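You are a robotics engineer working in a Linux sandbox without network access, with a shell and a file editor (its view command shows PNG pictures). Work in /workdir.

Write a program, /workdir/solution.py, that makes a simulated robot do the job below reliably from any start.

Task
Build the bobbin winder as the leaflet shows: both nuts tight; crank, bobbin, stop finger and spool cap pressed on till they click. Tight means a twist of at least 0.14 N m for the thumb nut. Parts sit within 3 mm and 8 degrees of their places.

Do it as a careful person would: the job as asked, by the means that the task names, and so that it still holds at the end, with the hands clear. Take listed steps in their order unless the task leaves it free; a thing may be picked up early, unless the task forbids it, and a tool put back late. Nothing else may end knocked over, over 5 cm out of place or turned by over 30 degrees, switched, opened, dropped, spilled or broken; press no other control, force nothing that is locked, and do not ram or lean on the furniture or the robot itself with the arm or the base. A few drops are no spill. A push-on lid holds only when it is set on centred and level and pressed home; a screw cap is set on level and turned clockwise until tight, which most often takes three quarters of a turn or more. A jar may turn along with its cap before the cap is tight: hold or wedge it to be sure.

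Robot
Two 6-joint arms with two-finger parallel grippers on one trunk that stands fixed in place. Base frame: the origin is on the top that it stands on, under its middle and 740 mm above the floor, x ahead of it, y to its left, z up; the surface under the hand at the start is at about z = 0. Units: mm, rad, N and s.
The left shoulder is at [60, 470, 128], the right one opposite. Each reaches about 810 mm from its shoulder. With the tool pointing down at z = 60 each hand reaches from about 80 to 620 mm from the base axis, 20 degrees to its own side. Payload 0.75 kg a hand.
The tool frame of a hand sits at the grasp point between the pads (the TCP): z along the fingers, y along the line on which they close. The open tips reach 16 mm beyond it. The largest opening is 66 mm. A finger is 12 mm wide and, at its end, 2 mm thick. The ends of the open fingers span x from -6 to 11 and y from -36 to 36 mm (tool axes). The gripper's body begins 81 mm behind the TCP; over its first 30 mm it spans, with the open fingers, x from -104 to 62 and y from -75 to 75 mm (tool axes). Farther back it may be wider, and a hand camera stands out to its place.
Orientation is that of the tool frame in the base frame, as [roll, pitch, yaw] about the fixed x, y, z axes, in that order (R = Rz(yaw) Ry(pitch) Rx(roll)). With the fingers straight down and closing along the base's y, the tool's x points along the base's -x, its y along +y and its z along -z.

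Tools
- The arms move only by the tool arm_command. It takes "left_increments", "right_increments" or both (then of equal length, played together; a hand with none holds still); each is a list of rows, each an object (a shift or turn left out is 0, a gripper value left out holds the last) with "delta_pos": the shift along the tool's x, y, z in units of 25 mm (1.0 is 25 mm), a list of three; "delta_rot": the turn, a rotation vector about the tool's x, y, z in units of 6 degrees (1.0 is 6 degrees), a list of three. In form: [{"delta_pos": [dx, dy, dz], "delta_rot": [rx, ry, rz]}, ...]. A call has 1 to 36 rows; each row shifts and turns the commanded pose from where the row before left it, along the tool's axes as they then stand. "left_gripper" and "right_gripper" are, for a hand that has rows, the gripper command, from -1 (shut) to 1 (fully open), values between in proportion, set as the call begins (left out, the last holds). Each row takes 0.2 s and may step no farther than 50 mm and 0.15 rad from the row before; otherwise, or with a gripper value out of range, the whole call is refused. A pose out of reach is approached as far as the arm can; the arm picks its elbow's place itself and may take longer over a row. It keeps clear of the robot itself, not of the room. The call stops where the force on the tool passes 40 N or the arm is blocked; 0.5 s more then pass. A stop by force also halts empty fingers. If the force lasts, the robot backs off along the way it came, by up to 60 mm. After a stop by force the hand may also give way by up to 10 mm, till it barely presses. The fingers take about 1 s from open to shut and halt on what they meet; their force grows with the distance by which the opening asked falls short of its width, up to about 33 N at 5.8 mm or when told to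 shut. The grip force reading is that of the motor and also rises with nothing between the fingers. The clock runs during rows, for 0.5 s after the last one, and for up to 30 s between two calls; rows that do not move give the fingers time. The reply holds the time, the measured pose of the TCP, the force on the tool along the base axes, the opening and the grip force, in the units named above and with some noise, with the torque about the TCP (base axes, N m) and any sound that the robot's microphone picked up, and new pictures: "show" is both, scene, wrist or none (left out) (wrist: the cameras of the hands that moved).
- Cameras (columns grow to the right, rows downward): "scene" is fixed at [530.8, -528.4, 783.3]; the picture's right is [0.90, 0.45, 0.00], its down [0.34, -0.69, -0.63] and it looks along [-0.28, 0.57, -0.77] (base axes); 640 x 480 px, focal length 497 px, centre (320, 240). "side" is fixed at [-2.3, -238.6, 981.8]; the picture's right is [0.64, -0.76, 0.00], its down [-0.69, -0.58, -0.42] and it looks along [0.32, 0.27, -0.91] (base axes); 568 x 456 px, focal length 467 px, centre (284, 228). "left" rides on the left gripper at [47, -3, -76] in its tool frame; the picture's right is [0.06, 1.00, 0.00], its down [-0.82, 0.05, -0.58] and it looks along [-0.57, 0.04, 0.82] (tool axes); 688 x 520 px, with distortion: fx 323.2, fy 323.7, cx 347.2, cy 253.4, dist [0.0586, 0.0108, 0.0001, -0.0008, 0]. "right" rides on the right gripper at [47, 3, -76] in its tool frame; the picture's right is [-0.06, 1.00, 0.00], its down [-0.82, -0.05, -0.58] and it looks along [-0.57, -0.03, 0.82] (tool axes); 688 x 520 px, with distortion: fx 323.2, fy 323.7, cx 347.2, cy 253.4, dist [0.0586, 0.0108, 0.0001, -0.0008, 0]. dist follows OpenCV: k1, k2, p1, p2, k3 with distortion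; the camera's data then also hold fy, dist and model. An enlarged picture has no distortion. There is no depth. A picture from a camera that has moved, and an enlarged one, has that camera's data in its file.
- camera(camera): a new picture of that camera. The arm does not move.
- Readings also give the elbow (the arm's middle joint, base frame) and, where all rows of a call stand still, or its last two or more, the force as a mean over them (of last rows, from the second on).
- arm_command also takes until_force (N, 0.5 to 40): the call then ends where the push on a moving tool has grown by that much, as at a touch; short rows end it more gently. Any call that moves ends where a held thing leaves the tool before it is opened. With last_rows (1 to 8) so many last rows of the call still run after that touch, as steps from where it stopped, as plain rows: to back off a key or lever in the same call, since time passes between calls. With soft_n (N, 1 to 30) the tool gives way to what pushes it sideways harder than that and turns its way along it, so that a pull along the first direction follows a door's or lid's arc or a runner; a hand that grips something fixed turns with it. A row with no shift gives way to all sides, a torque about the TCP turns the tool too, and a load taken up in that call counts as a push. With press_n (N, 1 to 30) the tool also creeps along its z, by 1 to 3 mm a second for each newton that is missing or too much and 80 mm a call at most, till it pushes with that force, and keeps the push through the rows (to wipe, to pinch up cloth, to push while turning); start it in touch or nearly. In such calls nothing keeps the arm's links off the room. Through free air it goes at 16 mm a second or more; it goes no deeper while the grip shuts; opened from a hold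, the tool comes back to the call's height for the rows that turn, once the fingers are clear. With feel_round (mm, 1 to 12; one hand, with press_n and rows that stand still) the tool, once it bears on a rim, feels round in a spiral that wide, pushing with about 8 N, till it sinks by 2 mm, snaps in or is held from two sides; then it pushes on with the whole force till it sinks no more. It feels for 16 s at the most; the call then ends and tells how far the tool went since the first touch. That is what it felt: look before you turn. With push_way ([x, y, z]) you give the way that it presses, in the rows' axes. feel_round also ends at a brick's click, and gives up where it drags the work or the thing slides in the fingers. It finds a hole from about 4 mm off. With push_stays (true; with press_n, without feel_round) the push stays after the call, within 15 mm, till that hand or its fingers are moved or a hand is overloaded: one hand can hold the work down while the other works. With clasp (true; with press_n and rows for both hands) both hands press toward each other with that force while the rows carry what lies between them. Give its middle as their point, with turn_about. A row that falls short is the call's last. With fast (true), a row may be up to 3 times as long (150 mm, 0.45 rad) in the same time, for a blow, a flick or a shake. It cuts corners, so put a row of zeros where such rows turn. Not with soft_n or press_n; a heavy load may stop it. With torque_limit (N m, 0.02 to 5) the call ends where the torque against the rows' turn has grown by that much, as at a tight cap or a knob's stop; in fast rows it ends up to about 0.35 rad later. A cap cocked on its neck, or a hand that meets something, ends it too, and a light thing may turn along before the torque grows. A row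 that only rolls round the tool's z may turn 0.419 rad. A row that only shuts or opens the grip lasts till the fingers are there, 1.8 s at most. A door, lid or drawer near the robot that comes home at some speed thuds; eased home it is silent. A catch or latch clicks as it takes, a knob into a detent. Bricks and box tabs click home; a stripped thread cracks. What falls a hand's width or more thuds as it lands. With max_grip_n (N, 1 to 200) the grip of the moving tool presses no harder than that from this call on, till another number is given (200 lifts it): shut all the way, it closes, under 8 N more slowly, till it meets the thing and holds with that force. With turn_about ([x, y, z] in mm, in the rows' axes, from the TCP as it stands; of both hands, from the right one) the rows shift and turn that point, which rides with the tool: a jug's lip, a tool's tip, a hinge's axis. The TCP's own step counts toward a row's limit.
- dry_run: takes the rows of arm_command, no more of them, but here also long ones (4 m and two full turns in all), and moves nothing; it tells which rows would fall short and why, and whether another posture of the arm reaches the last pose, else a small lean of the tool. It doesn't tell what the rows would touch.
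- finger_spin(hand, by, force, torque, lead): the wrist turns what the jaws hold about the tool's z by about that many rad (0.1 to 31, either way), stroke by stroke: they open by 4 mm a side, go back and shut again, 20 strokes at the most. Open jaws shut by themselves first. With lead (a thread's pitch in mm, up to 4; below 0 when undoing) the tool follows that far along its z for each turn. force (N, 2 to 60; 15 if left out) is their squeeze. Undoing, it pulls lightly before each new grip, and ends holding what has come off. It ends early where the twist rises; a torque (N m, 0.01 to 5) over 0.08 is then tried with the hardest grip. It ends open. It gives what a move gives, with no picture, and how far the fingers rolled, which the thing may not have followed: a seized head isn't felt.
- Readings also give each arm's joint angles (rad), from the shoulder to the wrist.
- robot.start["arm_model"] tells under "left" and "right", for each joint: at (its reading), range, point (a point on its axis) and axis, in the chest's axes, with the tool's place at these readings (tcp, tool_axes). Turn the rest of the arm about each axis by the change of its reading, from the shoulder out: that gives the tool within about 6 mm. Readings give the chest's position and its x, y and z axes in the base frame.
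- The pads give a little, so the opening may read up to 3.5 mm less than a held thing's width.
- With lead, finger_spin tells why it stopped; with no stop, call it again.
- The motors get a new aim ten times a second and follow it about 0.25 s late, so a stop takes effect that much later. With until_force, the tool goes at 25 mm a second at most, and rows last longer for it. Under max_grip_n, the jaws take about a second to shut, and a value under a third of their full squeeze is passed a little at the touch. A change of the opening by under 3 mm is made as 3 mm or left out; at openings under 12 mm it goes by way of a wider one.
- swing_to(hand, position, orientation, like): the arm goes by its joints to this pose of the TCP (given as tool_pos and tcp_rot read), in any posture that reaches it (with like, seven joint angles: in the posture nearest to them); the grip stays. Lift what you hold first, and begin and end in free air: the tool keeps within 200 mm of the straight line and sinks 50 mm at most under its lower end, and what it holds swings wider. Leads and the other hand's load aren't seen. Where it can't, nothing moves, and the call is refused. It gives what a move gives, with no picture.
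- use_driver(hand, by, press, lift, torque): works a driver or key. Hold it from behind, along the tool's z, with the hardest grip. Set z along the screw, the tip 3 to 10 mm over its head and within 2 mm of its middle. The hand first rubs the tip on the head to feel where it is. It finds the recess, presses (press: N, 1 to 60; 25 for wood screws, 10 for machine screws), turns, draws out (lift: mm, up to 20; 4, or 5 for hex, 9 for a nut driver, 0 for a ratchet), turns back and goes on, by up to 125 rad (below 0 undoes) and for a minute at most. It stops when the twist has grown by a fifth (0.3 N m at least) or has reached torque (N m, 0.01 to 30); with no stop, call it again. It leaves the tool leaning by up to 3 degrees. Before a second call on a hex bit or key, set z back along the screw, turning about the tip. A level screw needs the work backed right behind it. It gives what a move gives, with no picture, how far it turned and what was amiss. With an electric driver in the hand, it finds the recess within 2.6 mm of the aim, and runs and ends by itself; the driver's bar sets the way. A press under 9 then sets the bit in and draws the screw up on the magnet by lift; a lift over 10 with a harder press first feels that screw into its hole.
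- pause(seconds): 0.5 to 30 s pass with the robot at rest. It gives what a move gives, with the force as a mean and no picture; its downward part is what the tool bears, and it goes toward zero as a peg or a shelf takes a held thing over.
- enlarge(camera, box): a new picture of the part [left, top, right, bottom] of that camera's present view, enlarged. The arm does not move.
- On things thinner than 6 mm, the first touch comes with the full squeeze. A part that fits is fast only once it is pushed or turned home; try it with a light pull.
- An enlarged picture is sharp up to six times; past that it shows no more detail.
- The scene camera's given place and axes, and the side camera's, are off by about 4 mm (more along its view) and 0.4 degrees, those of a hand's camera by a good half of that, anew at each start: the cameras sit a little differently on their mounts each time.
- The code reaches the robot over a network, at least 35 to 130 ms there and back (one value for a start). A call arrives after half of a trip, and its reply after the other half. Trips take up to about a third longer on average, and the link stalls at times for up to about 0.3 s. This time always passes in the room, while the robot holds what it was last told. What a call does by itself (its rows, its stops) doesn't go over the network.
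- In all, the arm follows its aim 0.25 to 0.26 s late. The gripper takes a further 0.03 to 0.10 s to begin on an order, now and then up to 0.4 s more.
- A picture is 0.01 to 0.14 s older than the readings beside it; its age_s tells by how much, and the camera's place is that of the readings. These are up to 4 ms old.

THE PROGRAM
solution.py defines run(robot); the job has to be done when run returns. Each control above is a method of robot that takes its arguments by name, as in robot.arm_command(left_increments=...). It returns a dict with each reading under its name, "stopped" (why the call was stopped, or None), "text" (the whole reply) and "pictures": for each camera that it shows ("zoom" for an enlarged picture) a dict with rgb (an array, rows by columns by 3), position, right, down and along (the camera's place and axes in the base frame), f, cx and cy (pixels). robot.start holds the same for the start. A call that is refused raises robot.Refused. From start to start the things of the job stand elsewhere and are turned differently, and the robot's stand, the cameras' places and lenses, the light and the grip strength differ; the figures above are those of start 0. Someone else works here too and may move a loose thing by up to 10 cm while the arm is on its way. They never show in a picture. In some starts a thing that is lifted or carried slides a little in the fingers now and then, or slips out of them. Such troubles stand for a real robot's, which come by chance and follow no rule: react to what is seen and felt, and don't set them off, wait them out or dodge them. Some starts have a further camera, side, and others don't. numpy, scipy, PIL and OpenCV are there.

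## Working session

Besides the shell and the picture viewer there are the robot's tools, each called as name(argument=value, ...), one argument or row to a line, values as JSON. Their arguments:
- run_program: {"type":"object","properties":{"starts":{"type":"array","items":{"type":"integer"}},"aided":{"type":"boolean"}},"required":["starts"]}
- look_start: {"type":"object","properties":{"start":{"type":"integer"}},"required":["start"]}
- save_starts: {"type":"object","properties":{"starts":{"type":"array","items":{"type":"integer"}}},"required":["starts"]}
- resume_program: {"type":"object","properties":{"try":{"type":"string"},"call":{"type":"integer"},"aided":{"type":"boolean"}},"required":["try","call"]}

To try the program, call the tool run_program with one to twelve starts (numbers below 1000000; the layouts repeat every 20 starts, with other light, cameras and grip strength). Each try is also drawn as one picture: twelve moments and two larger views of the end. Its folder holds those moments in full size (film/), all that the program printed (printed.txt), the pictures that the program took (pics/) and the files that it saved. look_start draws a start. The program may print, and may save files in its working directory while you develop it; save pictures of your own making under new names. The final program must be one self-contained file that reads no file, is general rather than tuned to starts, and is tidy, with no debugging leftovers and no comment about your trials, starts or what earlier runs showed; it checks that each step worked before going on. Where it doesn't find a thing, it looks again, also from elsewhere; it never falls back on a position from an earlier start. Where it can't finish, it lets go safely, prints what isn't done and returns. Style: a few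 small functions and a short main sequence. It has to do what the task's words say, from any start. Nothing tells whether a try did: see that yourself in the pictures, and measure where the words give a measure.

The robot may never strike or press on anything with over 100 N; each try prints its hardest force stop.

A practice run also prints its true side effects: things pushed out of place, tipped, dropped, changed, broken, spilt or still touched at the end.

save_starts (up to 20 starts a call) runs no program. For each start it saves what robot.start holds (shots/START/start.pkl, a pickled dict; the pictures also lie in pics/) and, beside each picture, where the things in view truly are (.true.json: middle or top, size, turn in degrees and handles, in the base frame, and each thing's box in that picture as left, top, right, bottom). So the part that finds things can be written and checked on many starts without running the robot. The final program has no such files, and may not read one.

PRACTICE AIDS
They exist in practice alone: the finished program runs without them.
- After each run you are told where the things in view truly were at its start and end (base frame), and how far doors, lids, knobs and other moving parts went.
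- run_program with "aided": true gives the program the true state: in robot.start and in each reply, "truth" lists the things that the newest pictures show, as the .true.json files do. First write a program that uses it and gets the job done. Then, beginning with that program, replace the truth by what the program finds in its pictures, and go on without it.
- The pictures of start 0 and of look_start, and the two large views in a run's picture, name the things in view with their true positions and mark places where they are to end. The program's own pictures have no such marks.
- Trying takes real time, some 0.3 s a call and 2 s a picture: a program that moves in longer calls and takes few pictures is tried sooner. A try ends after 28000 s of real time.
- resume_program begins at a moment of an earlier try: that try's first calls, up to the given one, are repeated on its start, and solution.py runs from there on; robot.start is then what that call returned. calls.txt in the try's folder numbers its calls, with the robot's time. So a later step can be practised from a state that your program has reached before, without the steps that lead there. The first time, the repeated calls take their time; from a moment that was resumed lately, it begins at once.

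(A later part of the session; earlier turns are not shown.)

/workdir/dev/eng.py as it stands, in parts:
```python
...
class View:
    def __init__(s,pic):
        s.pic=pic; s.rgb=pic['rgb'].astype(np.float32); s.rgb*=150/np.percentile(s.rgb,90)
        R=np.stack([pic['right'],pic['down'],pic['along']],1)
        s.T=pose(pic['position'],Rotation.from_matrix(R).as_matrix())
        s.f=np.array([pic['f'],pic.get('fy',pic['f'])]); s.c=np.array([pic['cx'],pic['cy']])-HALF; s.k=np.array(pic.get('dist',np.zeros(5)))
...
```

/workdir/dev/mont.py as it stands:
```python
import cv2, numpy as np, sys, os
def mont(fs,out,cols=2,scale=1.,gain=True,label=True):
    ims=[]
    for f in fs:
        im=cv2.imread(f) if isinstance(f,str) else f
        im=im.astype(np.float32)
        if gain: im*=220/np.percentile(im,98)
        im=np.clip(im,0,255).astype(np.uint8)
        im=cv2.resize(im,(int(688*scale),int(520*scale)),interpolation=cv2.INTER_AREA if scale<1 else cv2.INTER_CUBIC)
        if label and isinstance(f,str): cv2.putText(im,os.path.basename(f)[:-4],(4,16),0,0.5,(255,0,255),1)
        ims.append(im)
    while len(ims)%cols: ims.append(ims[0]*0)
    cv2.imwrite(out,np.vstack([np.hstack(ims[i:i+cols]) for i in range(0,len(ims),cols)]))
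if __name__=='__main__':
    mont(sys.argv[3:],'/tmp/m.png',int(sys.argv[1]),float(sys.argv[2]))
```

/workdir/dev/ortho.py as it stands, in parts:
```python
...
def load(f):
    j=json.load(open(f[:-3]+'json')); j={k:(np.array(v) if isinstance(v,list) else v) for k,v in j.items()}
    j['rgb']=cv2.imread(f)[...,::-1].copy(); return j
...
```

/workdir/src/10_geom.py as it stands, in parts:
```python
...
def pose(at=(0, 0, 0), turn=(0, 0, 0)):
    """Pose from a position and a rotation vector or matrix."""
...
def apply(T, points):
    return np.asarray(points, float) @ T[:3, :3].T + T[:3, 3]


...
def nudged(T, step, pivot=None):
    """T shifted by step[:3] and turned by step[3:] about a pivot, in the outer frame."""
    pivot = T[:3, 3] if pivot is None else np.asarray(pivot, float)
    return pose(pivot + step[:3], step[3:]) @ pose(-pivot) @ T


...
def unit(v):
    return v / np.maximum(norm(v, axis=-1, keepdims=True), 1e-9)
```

View /tmp/m.png

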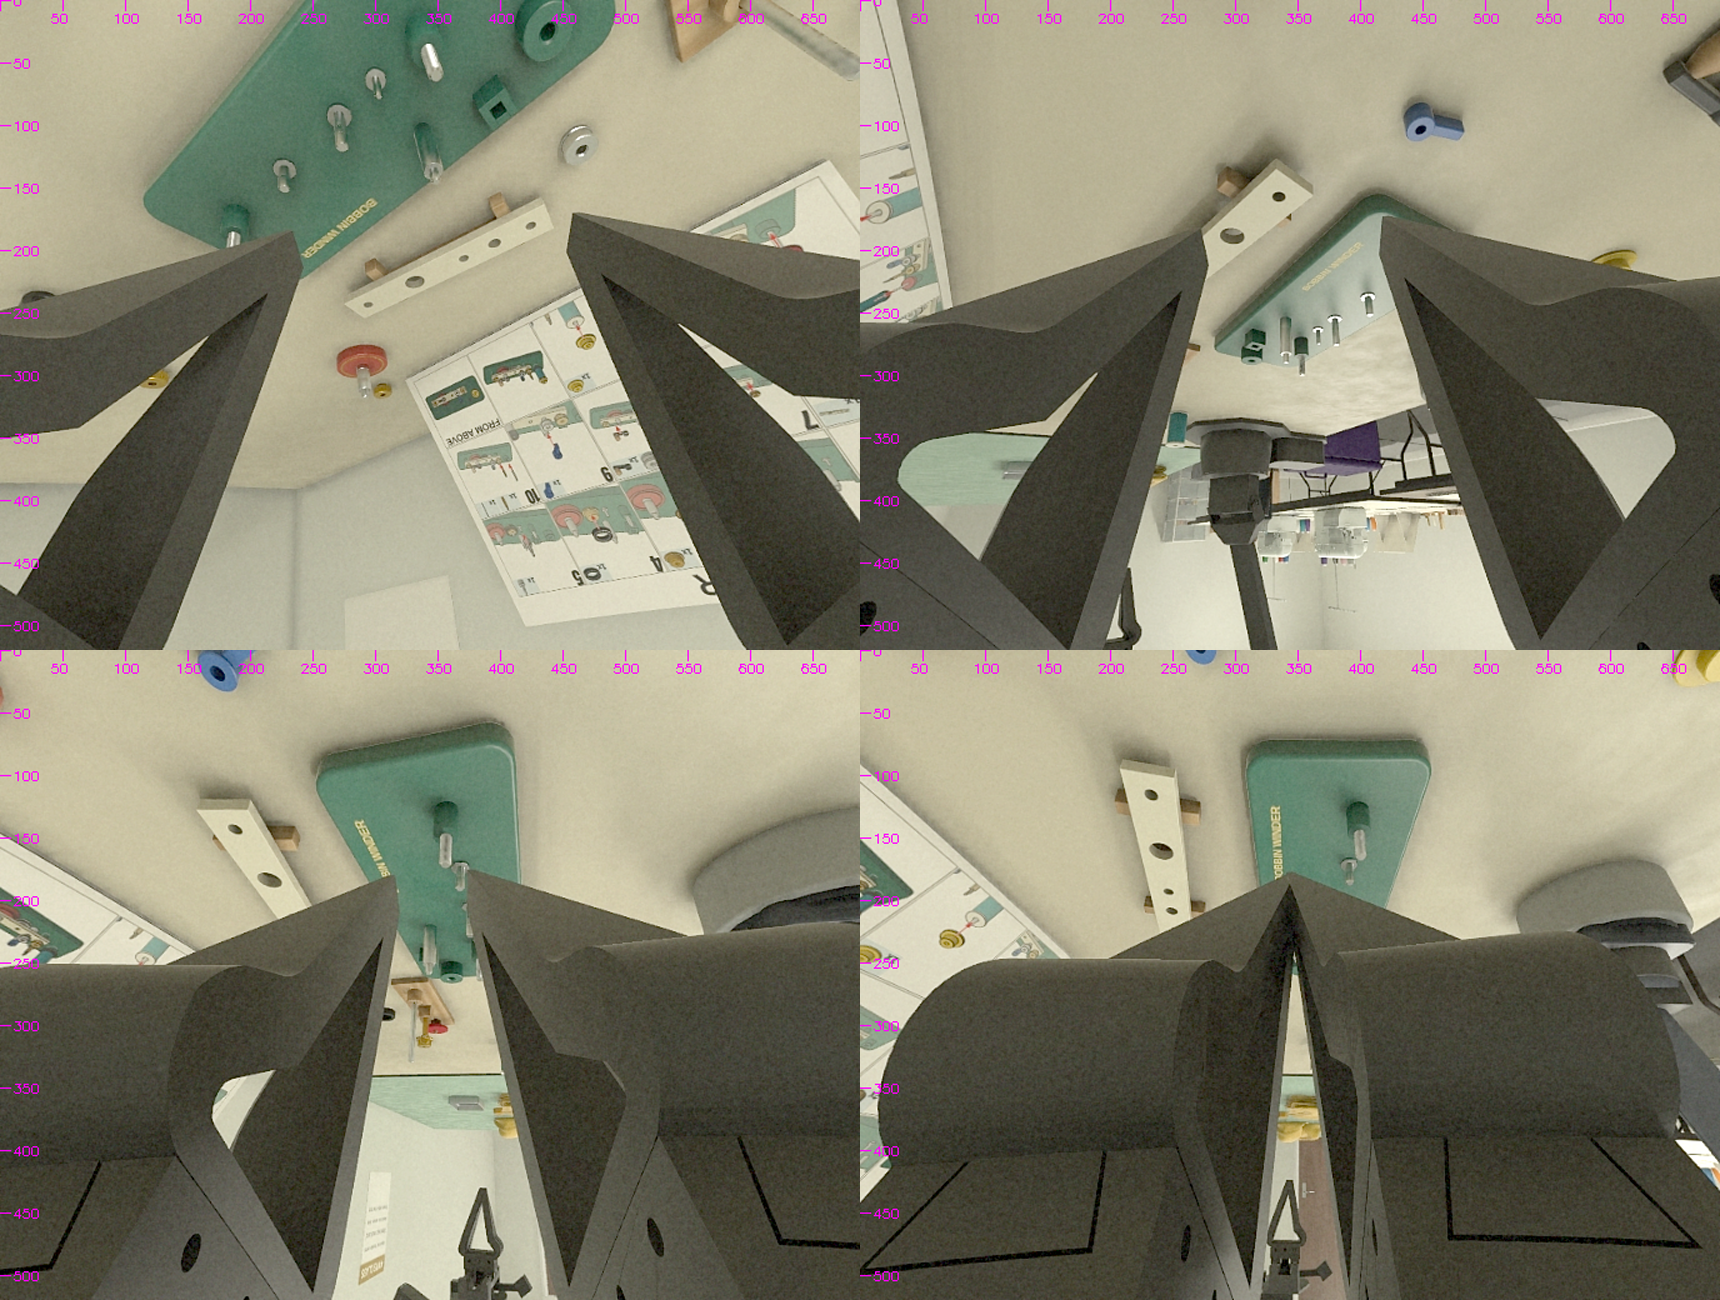

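```bash
cd /workdir; cat > src/00_head.py <<'E'
"""Builds the bobbin winder in the order of its leaflet."""
from collections import namedtuple

import cv2
import numpy as np
from numpy.linalg import norm
from scipy.ndimage import gaussian_filter1d
from scipy.optimize import least_squares
from scipy.spatial.transform import Rotation

E
cat > src/20_shapes.py <<'E'
# ------------------------------------------------------------------ shapes

# A solid is a profile of (radius, height) swept round an upright axis, or round a rectangle
# of half sides hx, hy. A shape is a list of solids.
Solid = namedtuple("Solid", "profile x y hx hy", defaults=(0, 0, 0, 0))
CORNERS = [(1, 1), (-1, 1), (-1, -1), (1, -1)]


def block(x, y, hx, hy, foot, top):
    return Solid([(0, foot), (0, top)], x, y, hx, hy)


def ring(solid, radius, spacing):
    """Points round a solid at a radius of its profile, and their outward normals."""
    points, normals = [], []
    for k, corner in enumerate(CORNERS):
        a, b = (np.multiply(c, (solid.hx, solid.hy)) for c in (corner, CORNERS[(k + 1) % 4]))
        bend, run = int(np.ceil(radius * np.pi / 2 / spacing)), int(norm(b - a) / spacing)
        angles = np.r_[k + (np.arange(bend) + 0.5) / max(bend, 1), np.full(run, k + 1)] * np.pi / 2
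        along = np.r_[np.zeros(bend), (np.arange(run) + 0.5) / max(run, 1)]
        normals.append(np.c_[np.cos(angles), np.sin(angles)])
        points.append(a + np.outer(along, b - a) + radius * normals[-1])
    return np.vstack(points) + (solid.x, solid.y), np.vstack(normals)


def rims(solid, eye, spacing, outline_only):
    """The level edges of a solid that face the eye, as rows of point and tangent."""
    profile = np.array(solid.profile, float)
    faces = unit(np.diff(profile, axis=0)[:, ::-1] * (1, -1))
    faces = np.vstack([(0, -1), faces, (0, 1) if faces[-1, 0] else (-1, 0)])
    for (radius, z), below, above in zip(profile, faces, faces[1:]):
        xy, out = ring(solid, radius, spacing)
        points = np.c_[xy, np.full(len(xy), z)]
        sight = np.c_[((eye[:2] - xy) * out).sum(1), eye[2] - points[:, 2]]
        a, b = sight @ below > 0, sight @ above > 0
        convex = below[0] * above[1] > below[1] * above[0]
        seen = a ^ b if outline_only else a | b if convex else a & b
        yield np.c_[points, -out[:, 1], out[:, 0], np.zeros(len(xy))][seen]


def flanks(solid, eye, spacing):
    """The rising edges of a solid as the eye sees them, as rows of point and tangent."""
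    centre = np.array([solid.x, solid.y], float)
    to_eye = eye[:2] - centre
    for (r0, z0), (r1, z1) in zip(solid.profile, solid.profile[1:]):
        if z1 - z0 < 2:
            continue
        lines = []
        if solid.hx == 0:
            grazing = (r0 + (eye[2] - z0) * (r1 - r0) / (z1 - z0)) / max(norm(to_eye), 1e-6)
            if abs(grazing) < 1:
                angles = np.arctan2(to_eye[1], to_eye[0]) + np.arccos(grazing) * np.array([1, -1])
                lines = [(r0 * out, r1 * out) for out in np.c_[np.cos(angles), np.sin(angles)]]
        elif r0 == 0:
            half = np.array([solid.hx, solid.hy])
            lines = [(half * c, half * c) for c in CORNERS if (to_eye * c > half).any()]
        for foot, top in lines:
            yield segment(np.r_[centre + foot, z0], np.r_[centre + top, z1], spacing)


def segment(a, b, spacing):
    count = max(int(norm(b - a) / spacing), 1)
    points = a + np.outer((np.arange(count) + 0.5) / count, b - a)
    return np.c_[points, np.tile(unit(b - a), (count, 1))]


def covered(shape, eye, points):
    """Which points the shape hides from the eye, all in the shape's frame."""
    sight = unit(eye - points) + 1e-9
    hidden = np.zeros(len(points), bool)
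    for solid in shape:
        start = points - (solid.x, solid.y, 0)
        for (r0, z0), (r1, z1) in zip(solid.profile, solid.profile[1:]):
            if z1 - z0 < 1:
                continue
            r = min(r0, r1) - 0.15
            spans = [(np.array([[z0 + 0.1], [z1 - 0.1]]) - start[:, 2]) / sight[:, 2]]
            if solid.hx:
                spans += [(np.array([[-h - r], [h + r]]) - start[:, i]) / sight[:, i]
                          for i, h in enumerate((solid.hx, solid.hy))]
            else:
                a, b = (sight[:, :2] ** 2).sum(1), (start[:, :2] * sight[:, :2]).sum(1)
                root = np.sqrt(np.maximum(b * b - a * ((start[:, :2] ** 2).sum(1) - r * r), 0))
                spans.append(np.array([-b - root, -b + root]) / a)
            spans = np.sort(spans, axis=1)
            hidden |= spans[:, 1].min(0) > np.maximum(spans[:, 0].max(0), 0.2)
    return hidden


def contour(shape, eye, spacing):
    """The visible edges of a shape. A broad slab gives its outline alone and hides nothing."""
    slabs = [solid for solid in shape if solid.hx > 30 and solid.hy > 30]
    rows = []
    for solid in shape:
        rows += rims(solid, eye, spacing * (1 + (solid in slabs)), solid in slabs)
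        rows += flanks(solid, eye, spacing)
    rows = np.vstack(rows)
    return rows[~covered([s for s in shape if s not in slabs], eye, rows[:, :3])]


def moved(T, rows):
    return np.c_[apply(T, rows[:, :3]), rows[:, 3:] @ T[:3, :3].T]

E
cat > src/30_view.py <<'E'
# ------------------------------------------------------------------ pictures


class View:
    """A picture with its camera. Its pose T may be replaced by a better estimate."""

    def __init__(self, picture):
        rgb = picture["rgb"].astype(np.float32)
        self.rgb = rgb * np.float32(150 / max(np.percentile(rgb[::4, ::4], 90), 1))
        axes = np.stack([picture[k] for k in ("right", "down", "along")], 1)
        self.T = pose(picture["position"], Rotation.from_matrix(axes).as_matrix())
        self.f = np.array([picture["f"], picture.get("fy", picture["f"])])
        self.centre = np.array([picture["cx"], picture["cy"]]) - 0.5
        self.dist = np.array(picture.get("dist", np.zeros(5)), float)
        self.size = np.array(rgb.shape[1::-1])
        self.blind = np.zeros(rgb.shape[:2], bool)

    @property
    def eye(self):
        return self.T[:3, 3]

    def pixels(self, points):
        local = apply(inv(self.T), points)
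        u = np.clip(local[..., :2] / np.maximum(local[..., 2:], 1e-3), -3, 3)
        r2 = (u * u).sum(-1, keepdims=True)
        k1, k2, p1, p2 = self.dist[:4]
        skew = r2 * (p2, p1) + 2 * u * (u @ (p2, p1))[..., None]
        return self.centre + self.f * (u * (1 + k1 * r2 + k2 * r2 * r2) + skew)

    def rays(self, pixels):
        u = (np.asarray(pixels, float).reshape(-1, 1, 2) - self.centre) / self.f
        u = cv2.undistortPoints(u, np.eye(3), self.dist).reshape(-1, 2)
        return np.c_[u, np.ones(len(u))] @ self.T[:3, :3].T

    def on_level(self, pixels, z):
        rays = self.rays(pixels)
        return self.eye + rays * (z - self.eye[2]) / np.minimum(rays[:, 2:], -1e-3)

    def sees(self, points, margin=3):
        pixels = self.pixels(points)
        inside = ((pixels > margin) & (pixels < self.size - 1 - margin)).all(-1)
        col, row = np.moveaxis(np.clip(pixels, 0, self.size - 1).round().astype(int), -1, 0)
        return inside & ~self.blind[row, col]

    def sample(self, image, pixels):
        pixels = np.asarray(pixels, np.float32)
        return cv2.remap(image, pixels[..., 0], pixels[..., 1], cv2.INTER_LINEAR,
                         borderMode=cv2.BORDER_REPLICATE)

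    def edges(self, shape, T, spacing, others=()):
        """The edges of a shape at pose T that this picture shows, past the other shapes."""
        rows = moved(T, contour(shape, apply(inv(T), self.eye), spacing))
        rows = rows[self.sees(rows[:, :3])]
        for other, at in others:
            rows = rows[~covered(other, apply(inv(at), self.eye), apply(inv(at), rows[:, :3]))]
        return rows

    def across(self, rows):
        """The pixels of edge points, and the edge's normal at each."""
        pixels = self.pixels(rows[:, :3])
        along = unit(self.pixels(rows[:, :3] + 0.1 * rows[:, 3:]) - pixels)
        return pixels, along[:, ::-1] * (1, -1)

    def steps(self, pixels, normals, reach, blur):
        """Colour steps along each normal: their distances in pixels and their weights."""
        offsets = np.arange(-reach - 3 * blur, reach + 3 * blur, 0.5 * blur)
        lines = pixels[:, None] + offsets[:, None] * normals[:, None]
        aside = blur * normals[:, None, ::-1] * (1, -1)
        colours = sum(self.sample(self.rgb, lines + k * aside) for k in (-1, 0, 1)) / 3
        slope = 2 * norm(gaussian_filter1d(colours, 1.6, axis=1, order=1), axis=2)
        a, b, c = slope[:, :-2], slope[:, 1:-1], slope[:, 2:]
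        peak = (b > a) & (b >= c) & (b > 2)
        exact = offsets[1:-1] + peak * 0.25 * blur * (a - c) / np.minimum(a - 2 * b + c, -1e-6)
        return exact, peak * b * b / (b * b + 36) * np.sqrt(b / (slope.max(1)[:, None] + 1e-6))


Fit = namedtuple("Fit", "T share count spread")


def leeway(shift, turn=0.0):
    """The steps that a fit may take, in mm and degrees along and about the axes."""
    return np.diag(np.r_[np.broadcast_to(shift, 3), np.radians(np.broadcast_to(turn, 3))])


def fit_edges(views, edges, T, free, scales=(2, 1, 0.5, 0.25), pivot=None):
    """Moves pose T till edges(view, T) lie on colour steps. The columns of free are the likely
    steps about the pivot, and scales the search widths in mm. Gives the pose, the share and
    count of edge points that found a step, and the covariance of the step."""
    pivot = T[:3, 3] if pivot is None else pivot
    start, total, found = T, np.zeros(free.shape[1]), np.zeros(0)
    weight = np.eye(len(total))
    for scale in scales:
        terms = []
        for view in views:
            rows = edges(view, T)
            if len(rows) < 4:
                continue
            pixels, normals = view.across(rows)
            pull = np.stack([((view.pixels(rows[:, :3] + 0.01 * e) - pixels) * normals).sum(1)
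                             for e in np.eye(3)], 1) / 0.01
            slope = np.c_[pull, np.cross(rows[:, :3] - pivot, pull)] @ free
            width = max(scale * np.median(norm(pull, axis=1)), 0.7)
            offsets, strength = view.steps(pixels, normals, 3 * width, max(1, width / 4))
            terms.append((slope / width, offsets / width, strength))
        if not terms:
            break
        step = np.zeros(len(total))
        for _ in range(8):
            weight, drive, found = np.eye(len(total)), -total, []
            for slope, offsets, strength in terms:
                match = strength * np.exp(-0.5 * (offsets - (slope @ step)[:, None]) ** 2)
                match /= match.sum(1, keepdims=True) + 0.1
                found.append(match.sum(1))
                weight = weight + slope.T @ (slope * found[-1][:, None])
                drive = drive + slope.T @ (match * offsets).sum(1)
            step = np.linalg.solve(weight, drive)
        total, found = total + step, np.concatenate(found)
        T = nudged(start, free @ total, pivot)
    share = found.mean() if len(found) else 0.0
    return Fit(T, share, found.sum(), free @ np.linalg.solve(weight, free.T))

E
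cat > dev/lib.py <<'E'
import glob as _g, sys as _s, pickle, os, time
for _f in sorted(_g.glob('/workdir/src/*.py')): exec(compile(open(_f).read(),_f,'exec'))
np.set_printoptions(precision=2, suppress=True, linewidth=200)
DEG=np.array([1,1,1,57.3,57.3,57.3])
def overlay(view,rowsets,scale=1,box=None,gamma=.8):
    im=(255*np.clip(view.rgb/190,0,1)**gamma).astype(np.uint8)[...,::-1].copy()
    im[view.blind,0]=np.minimum(im[view.blind,0].astype(int)+50,255)
    o=np.zeros(2)
    if box is not None: im=im[max(box[1],0):box[3],max(box[0],0):box[2]]; o=np.maximum(box[:2],0)
    im=cv2.resize(im,None,fx=scale,fy=scale,interpolation=cv2.INTER_CUBIC)
    for rows,col in zip(rowsets,[(255,0,255),(0,255,255),(255,255,0),(0,0,255)]*9):
        for p in view.pixels(rows[:,:3]): cv2.circle(im,tuple((((p-o+.5)*scale-.5)*16).astype(int)),11,col,-1,cv2.LINE_AA,4)
    return im
E
cat > dev/fingfit.py <<'E'
from lib import *
from mont import mont
def tool(r,side): return pose(r[side+'_tool_pos'],Rotation.from_euler('xyz',r[side+'_tcp_rot']).as_matrix())
def tv(r,side):
    v=View(r['pictures'][side]); v.T=inv(tool(r,side))@v.T; v.w=r[side+'_width']; return v
g=np.array([[11,0,14.5],[2,0,15],[-9,1,-30],[20,22,-20],[11.5,1.5,14.]])  # A near, B far, C back far inner, D back near outer, E tip outer
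def lines(g,w,n=None):
    out=[]
    for s in(1,-1):
        A,B,C,D,E=(g+[0,w/2,0])*[1,s,1]
        for a,b,m,t0,t1 in((A,B,8,.15,.85),(B,C,24,.05,1),(E,D,24,.03,.8)):
            t=np.linspace(t0,t1,m); out.append(np.c_[a+np.outer(t,b-a),np.tile(unit(b-a),(m,1))])
    return np.vstack(out)
cams=[]
for run in ['010_start0','010_start5','010_start10']:
    D=pickle.load(open(f'runs/{run}/cal.pkl','rb'))
    for side in('left','right'):
        S=[s for s in D['out'] if s['side']==side]
        cams.append([tv(s['r'],side) for s in S[:16] if s['r'][side+'_width']>10])
    print(cams[-2][0].T,cams[-1][0].T) if run=='010_start0' else 0
def camfit(vs,T,sc): return fit_edges(vs,lambda v,T:moved(T,lines(g,v.w)),T,leeway(4,.2),sc,pivot=vs[0].eye)
Ts=[np.eye(4)]*len(cams)
for it,sc in enumerate([3,3,2,1,1,.5,.5,.3,.3]):
    F=[camfit(vs,T,(sc,sc)) for vs,T in zip(cams,Ts)]; Ts=[f.T for f in F]
    H=np.eye(15)/9; b=np.zeros(15)
    for vs,T in zip(cams,Ts):
        for v in vs:
            rows=moved(T,lines(g,v.w)); px,n=v.across(rows); wd=max(sc*3.5,.7); off,st=v.steps(px,n,3*wd,max(1,wd/4))
            Jm=np.stack([((v.pixels(moved(T,lines(g+.01*e.reshape(5,3),v.w))[:,:3])-px)*n).sum(1)/.01 for e in np.eye(15)],1)/wd
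            m=st*np.exp(-.5*(off/wd)**2); m/=m.sum(1,keepdims=True)+.1
            H+=Jm.T@(Jm*m.sum(1)[:,None]); b+=Jm.T@(m*off/wd).sum(1)
    g=g+np.linalg.solve(H,b).reshape(5,3)
print(g,[round(f.share,2) for f in F])
for T in Ts: print(gap(T,np.eye(4))*DEG)
R=[]
for i in range(20):
    d=pickle.load(open(f'shots/{i}/start.pkl','rb'))
    for side in('left','right'):
        f=camfit([tv(d,side)],np.eye(4),(4,3,2,1,.5,.3)); R.append(np.r_[apply(f.T,g[:2].mean(0)),f.share])
R=np.array(R); print(R[0::2].mean(0),R[1::2].mean(0),R.std(0),R.min(0),R.max(0))
mont([overlay(v,[moved(Ts[1],lines(g,v.w))]) for v in (cams[1][0],cams[1][5])],'/tmp/m.png',2,1.3,gain=False)
E
python3 dev/fingfit.py
```

```text
[[  0.06  -0.82  -0.57  46.64]
 [  1.     0.05   0.03  -2.75]
 [ -0.    -0.58   0.82 -75.86]
 [  0.     0.     0.     1.  ]] [[ -0.06  -0.82  -0.57  47.24]
 [  1.    -0.05  -0.03   3.19]
 [  0.    -0.58   0.82 -75.12]
 [  0.     0.     0.     1.  ]]
[[ 11.32  -0.02  16.87]
 [  1.97  -0.09  16.65]
 [-14.37   4.6  -28.35]
 [ 19.58  19.06 -21.29]
 [ 11.84   3.08  15.65]] [np.float64(0.81), np.float64(0.85), np.float64(0.86), np.float64(0.85), np.float64(0.83), np.float64(0.83)]
[-3.11  0.04 -4.07 -0.14  0.24  0.03]
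[-2.   -0.28 -0.59 -0.46  0.41 -0.53]
[-4.16  0.69  0.8   0.46  0.35  0.1 ]
[-5.46 -0.   -0.77 -0.15  0.31 -0.09]
[-2.18 -1.35 -0.93  0.44  0.16  0.54]
[-1.93 -0.53  0.97 -0.09  0.48  0.18]
[ 2.17  0.25 16.17  0.9 ] [ 3.22  0.14 16.17  0.9 ] [2.07 1.39 2.32 0.01] [-1.52 -2.44  9.29  0.86] [ 8.41  3.93 21.2   0.91]
```

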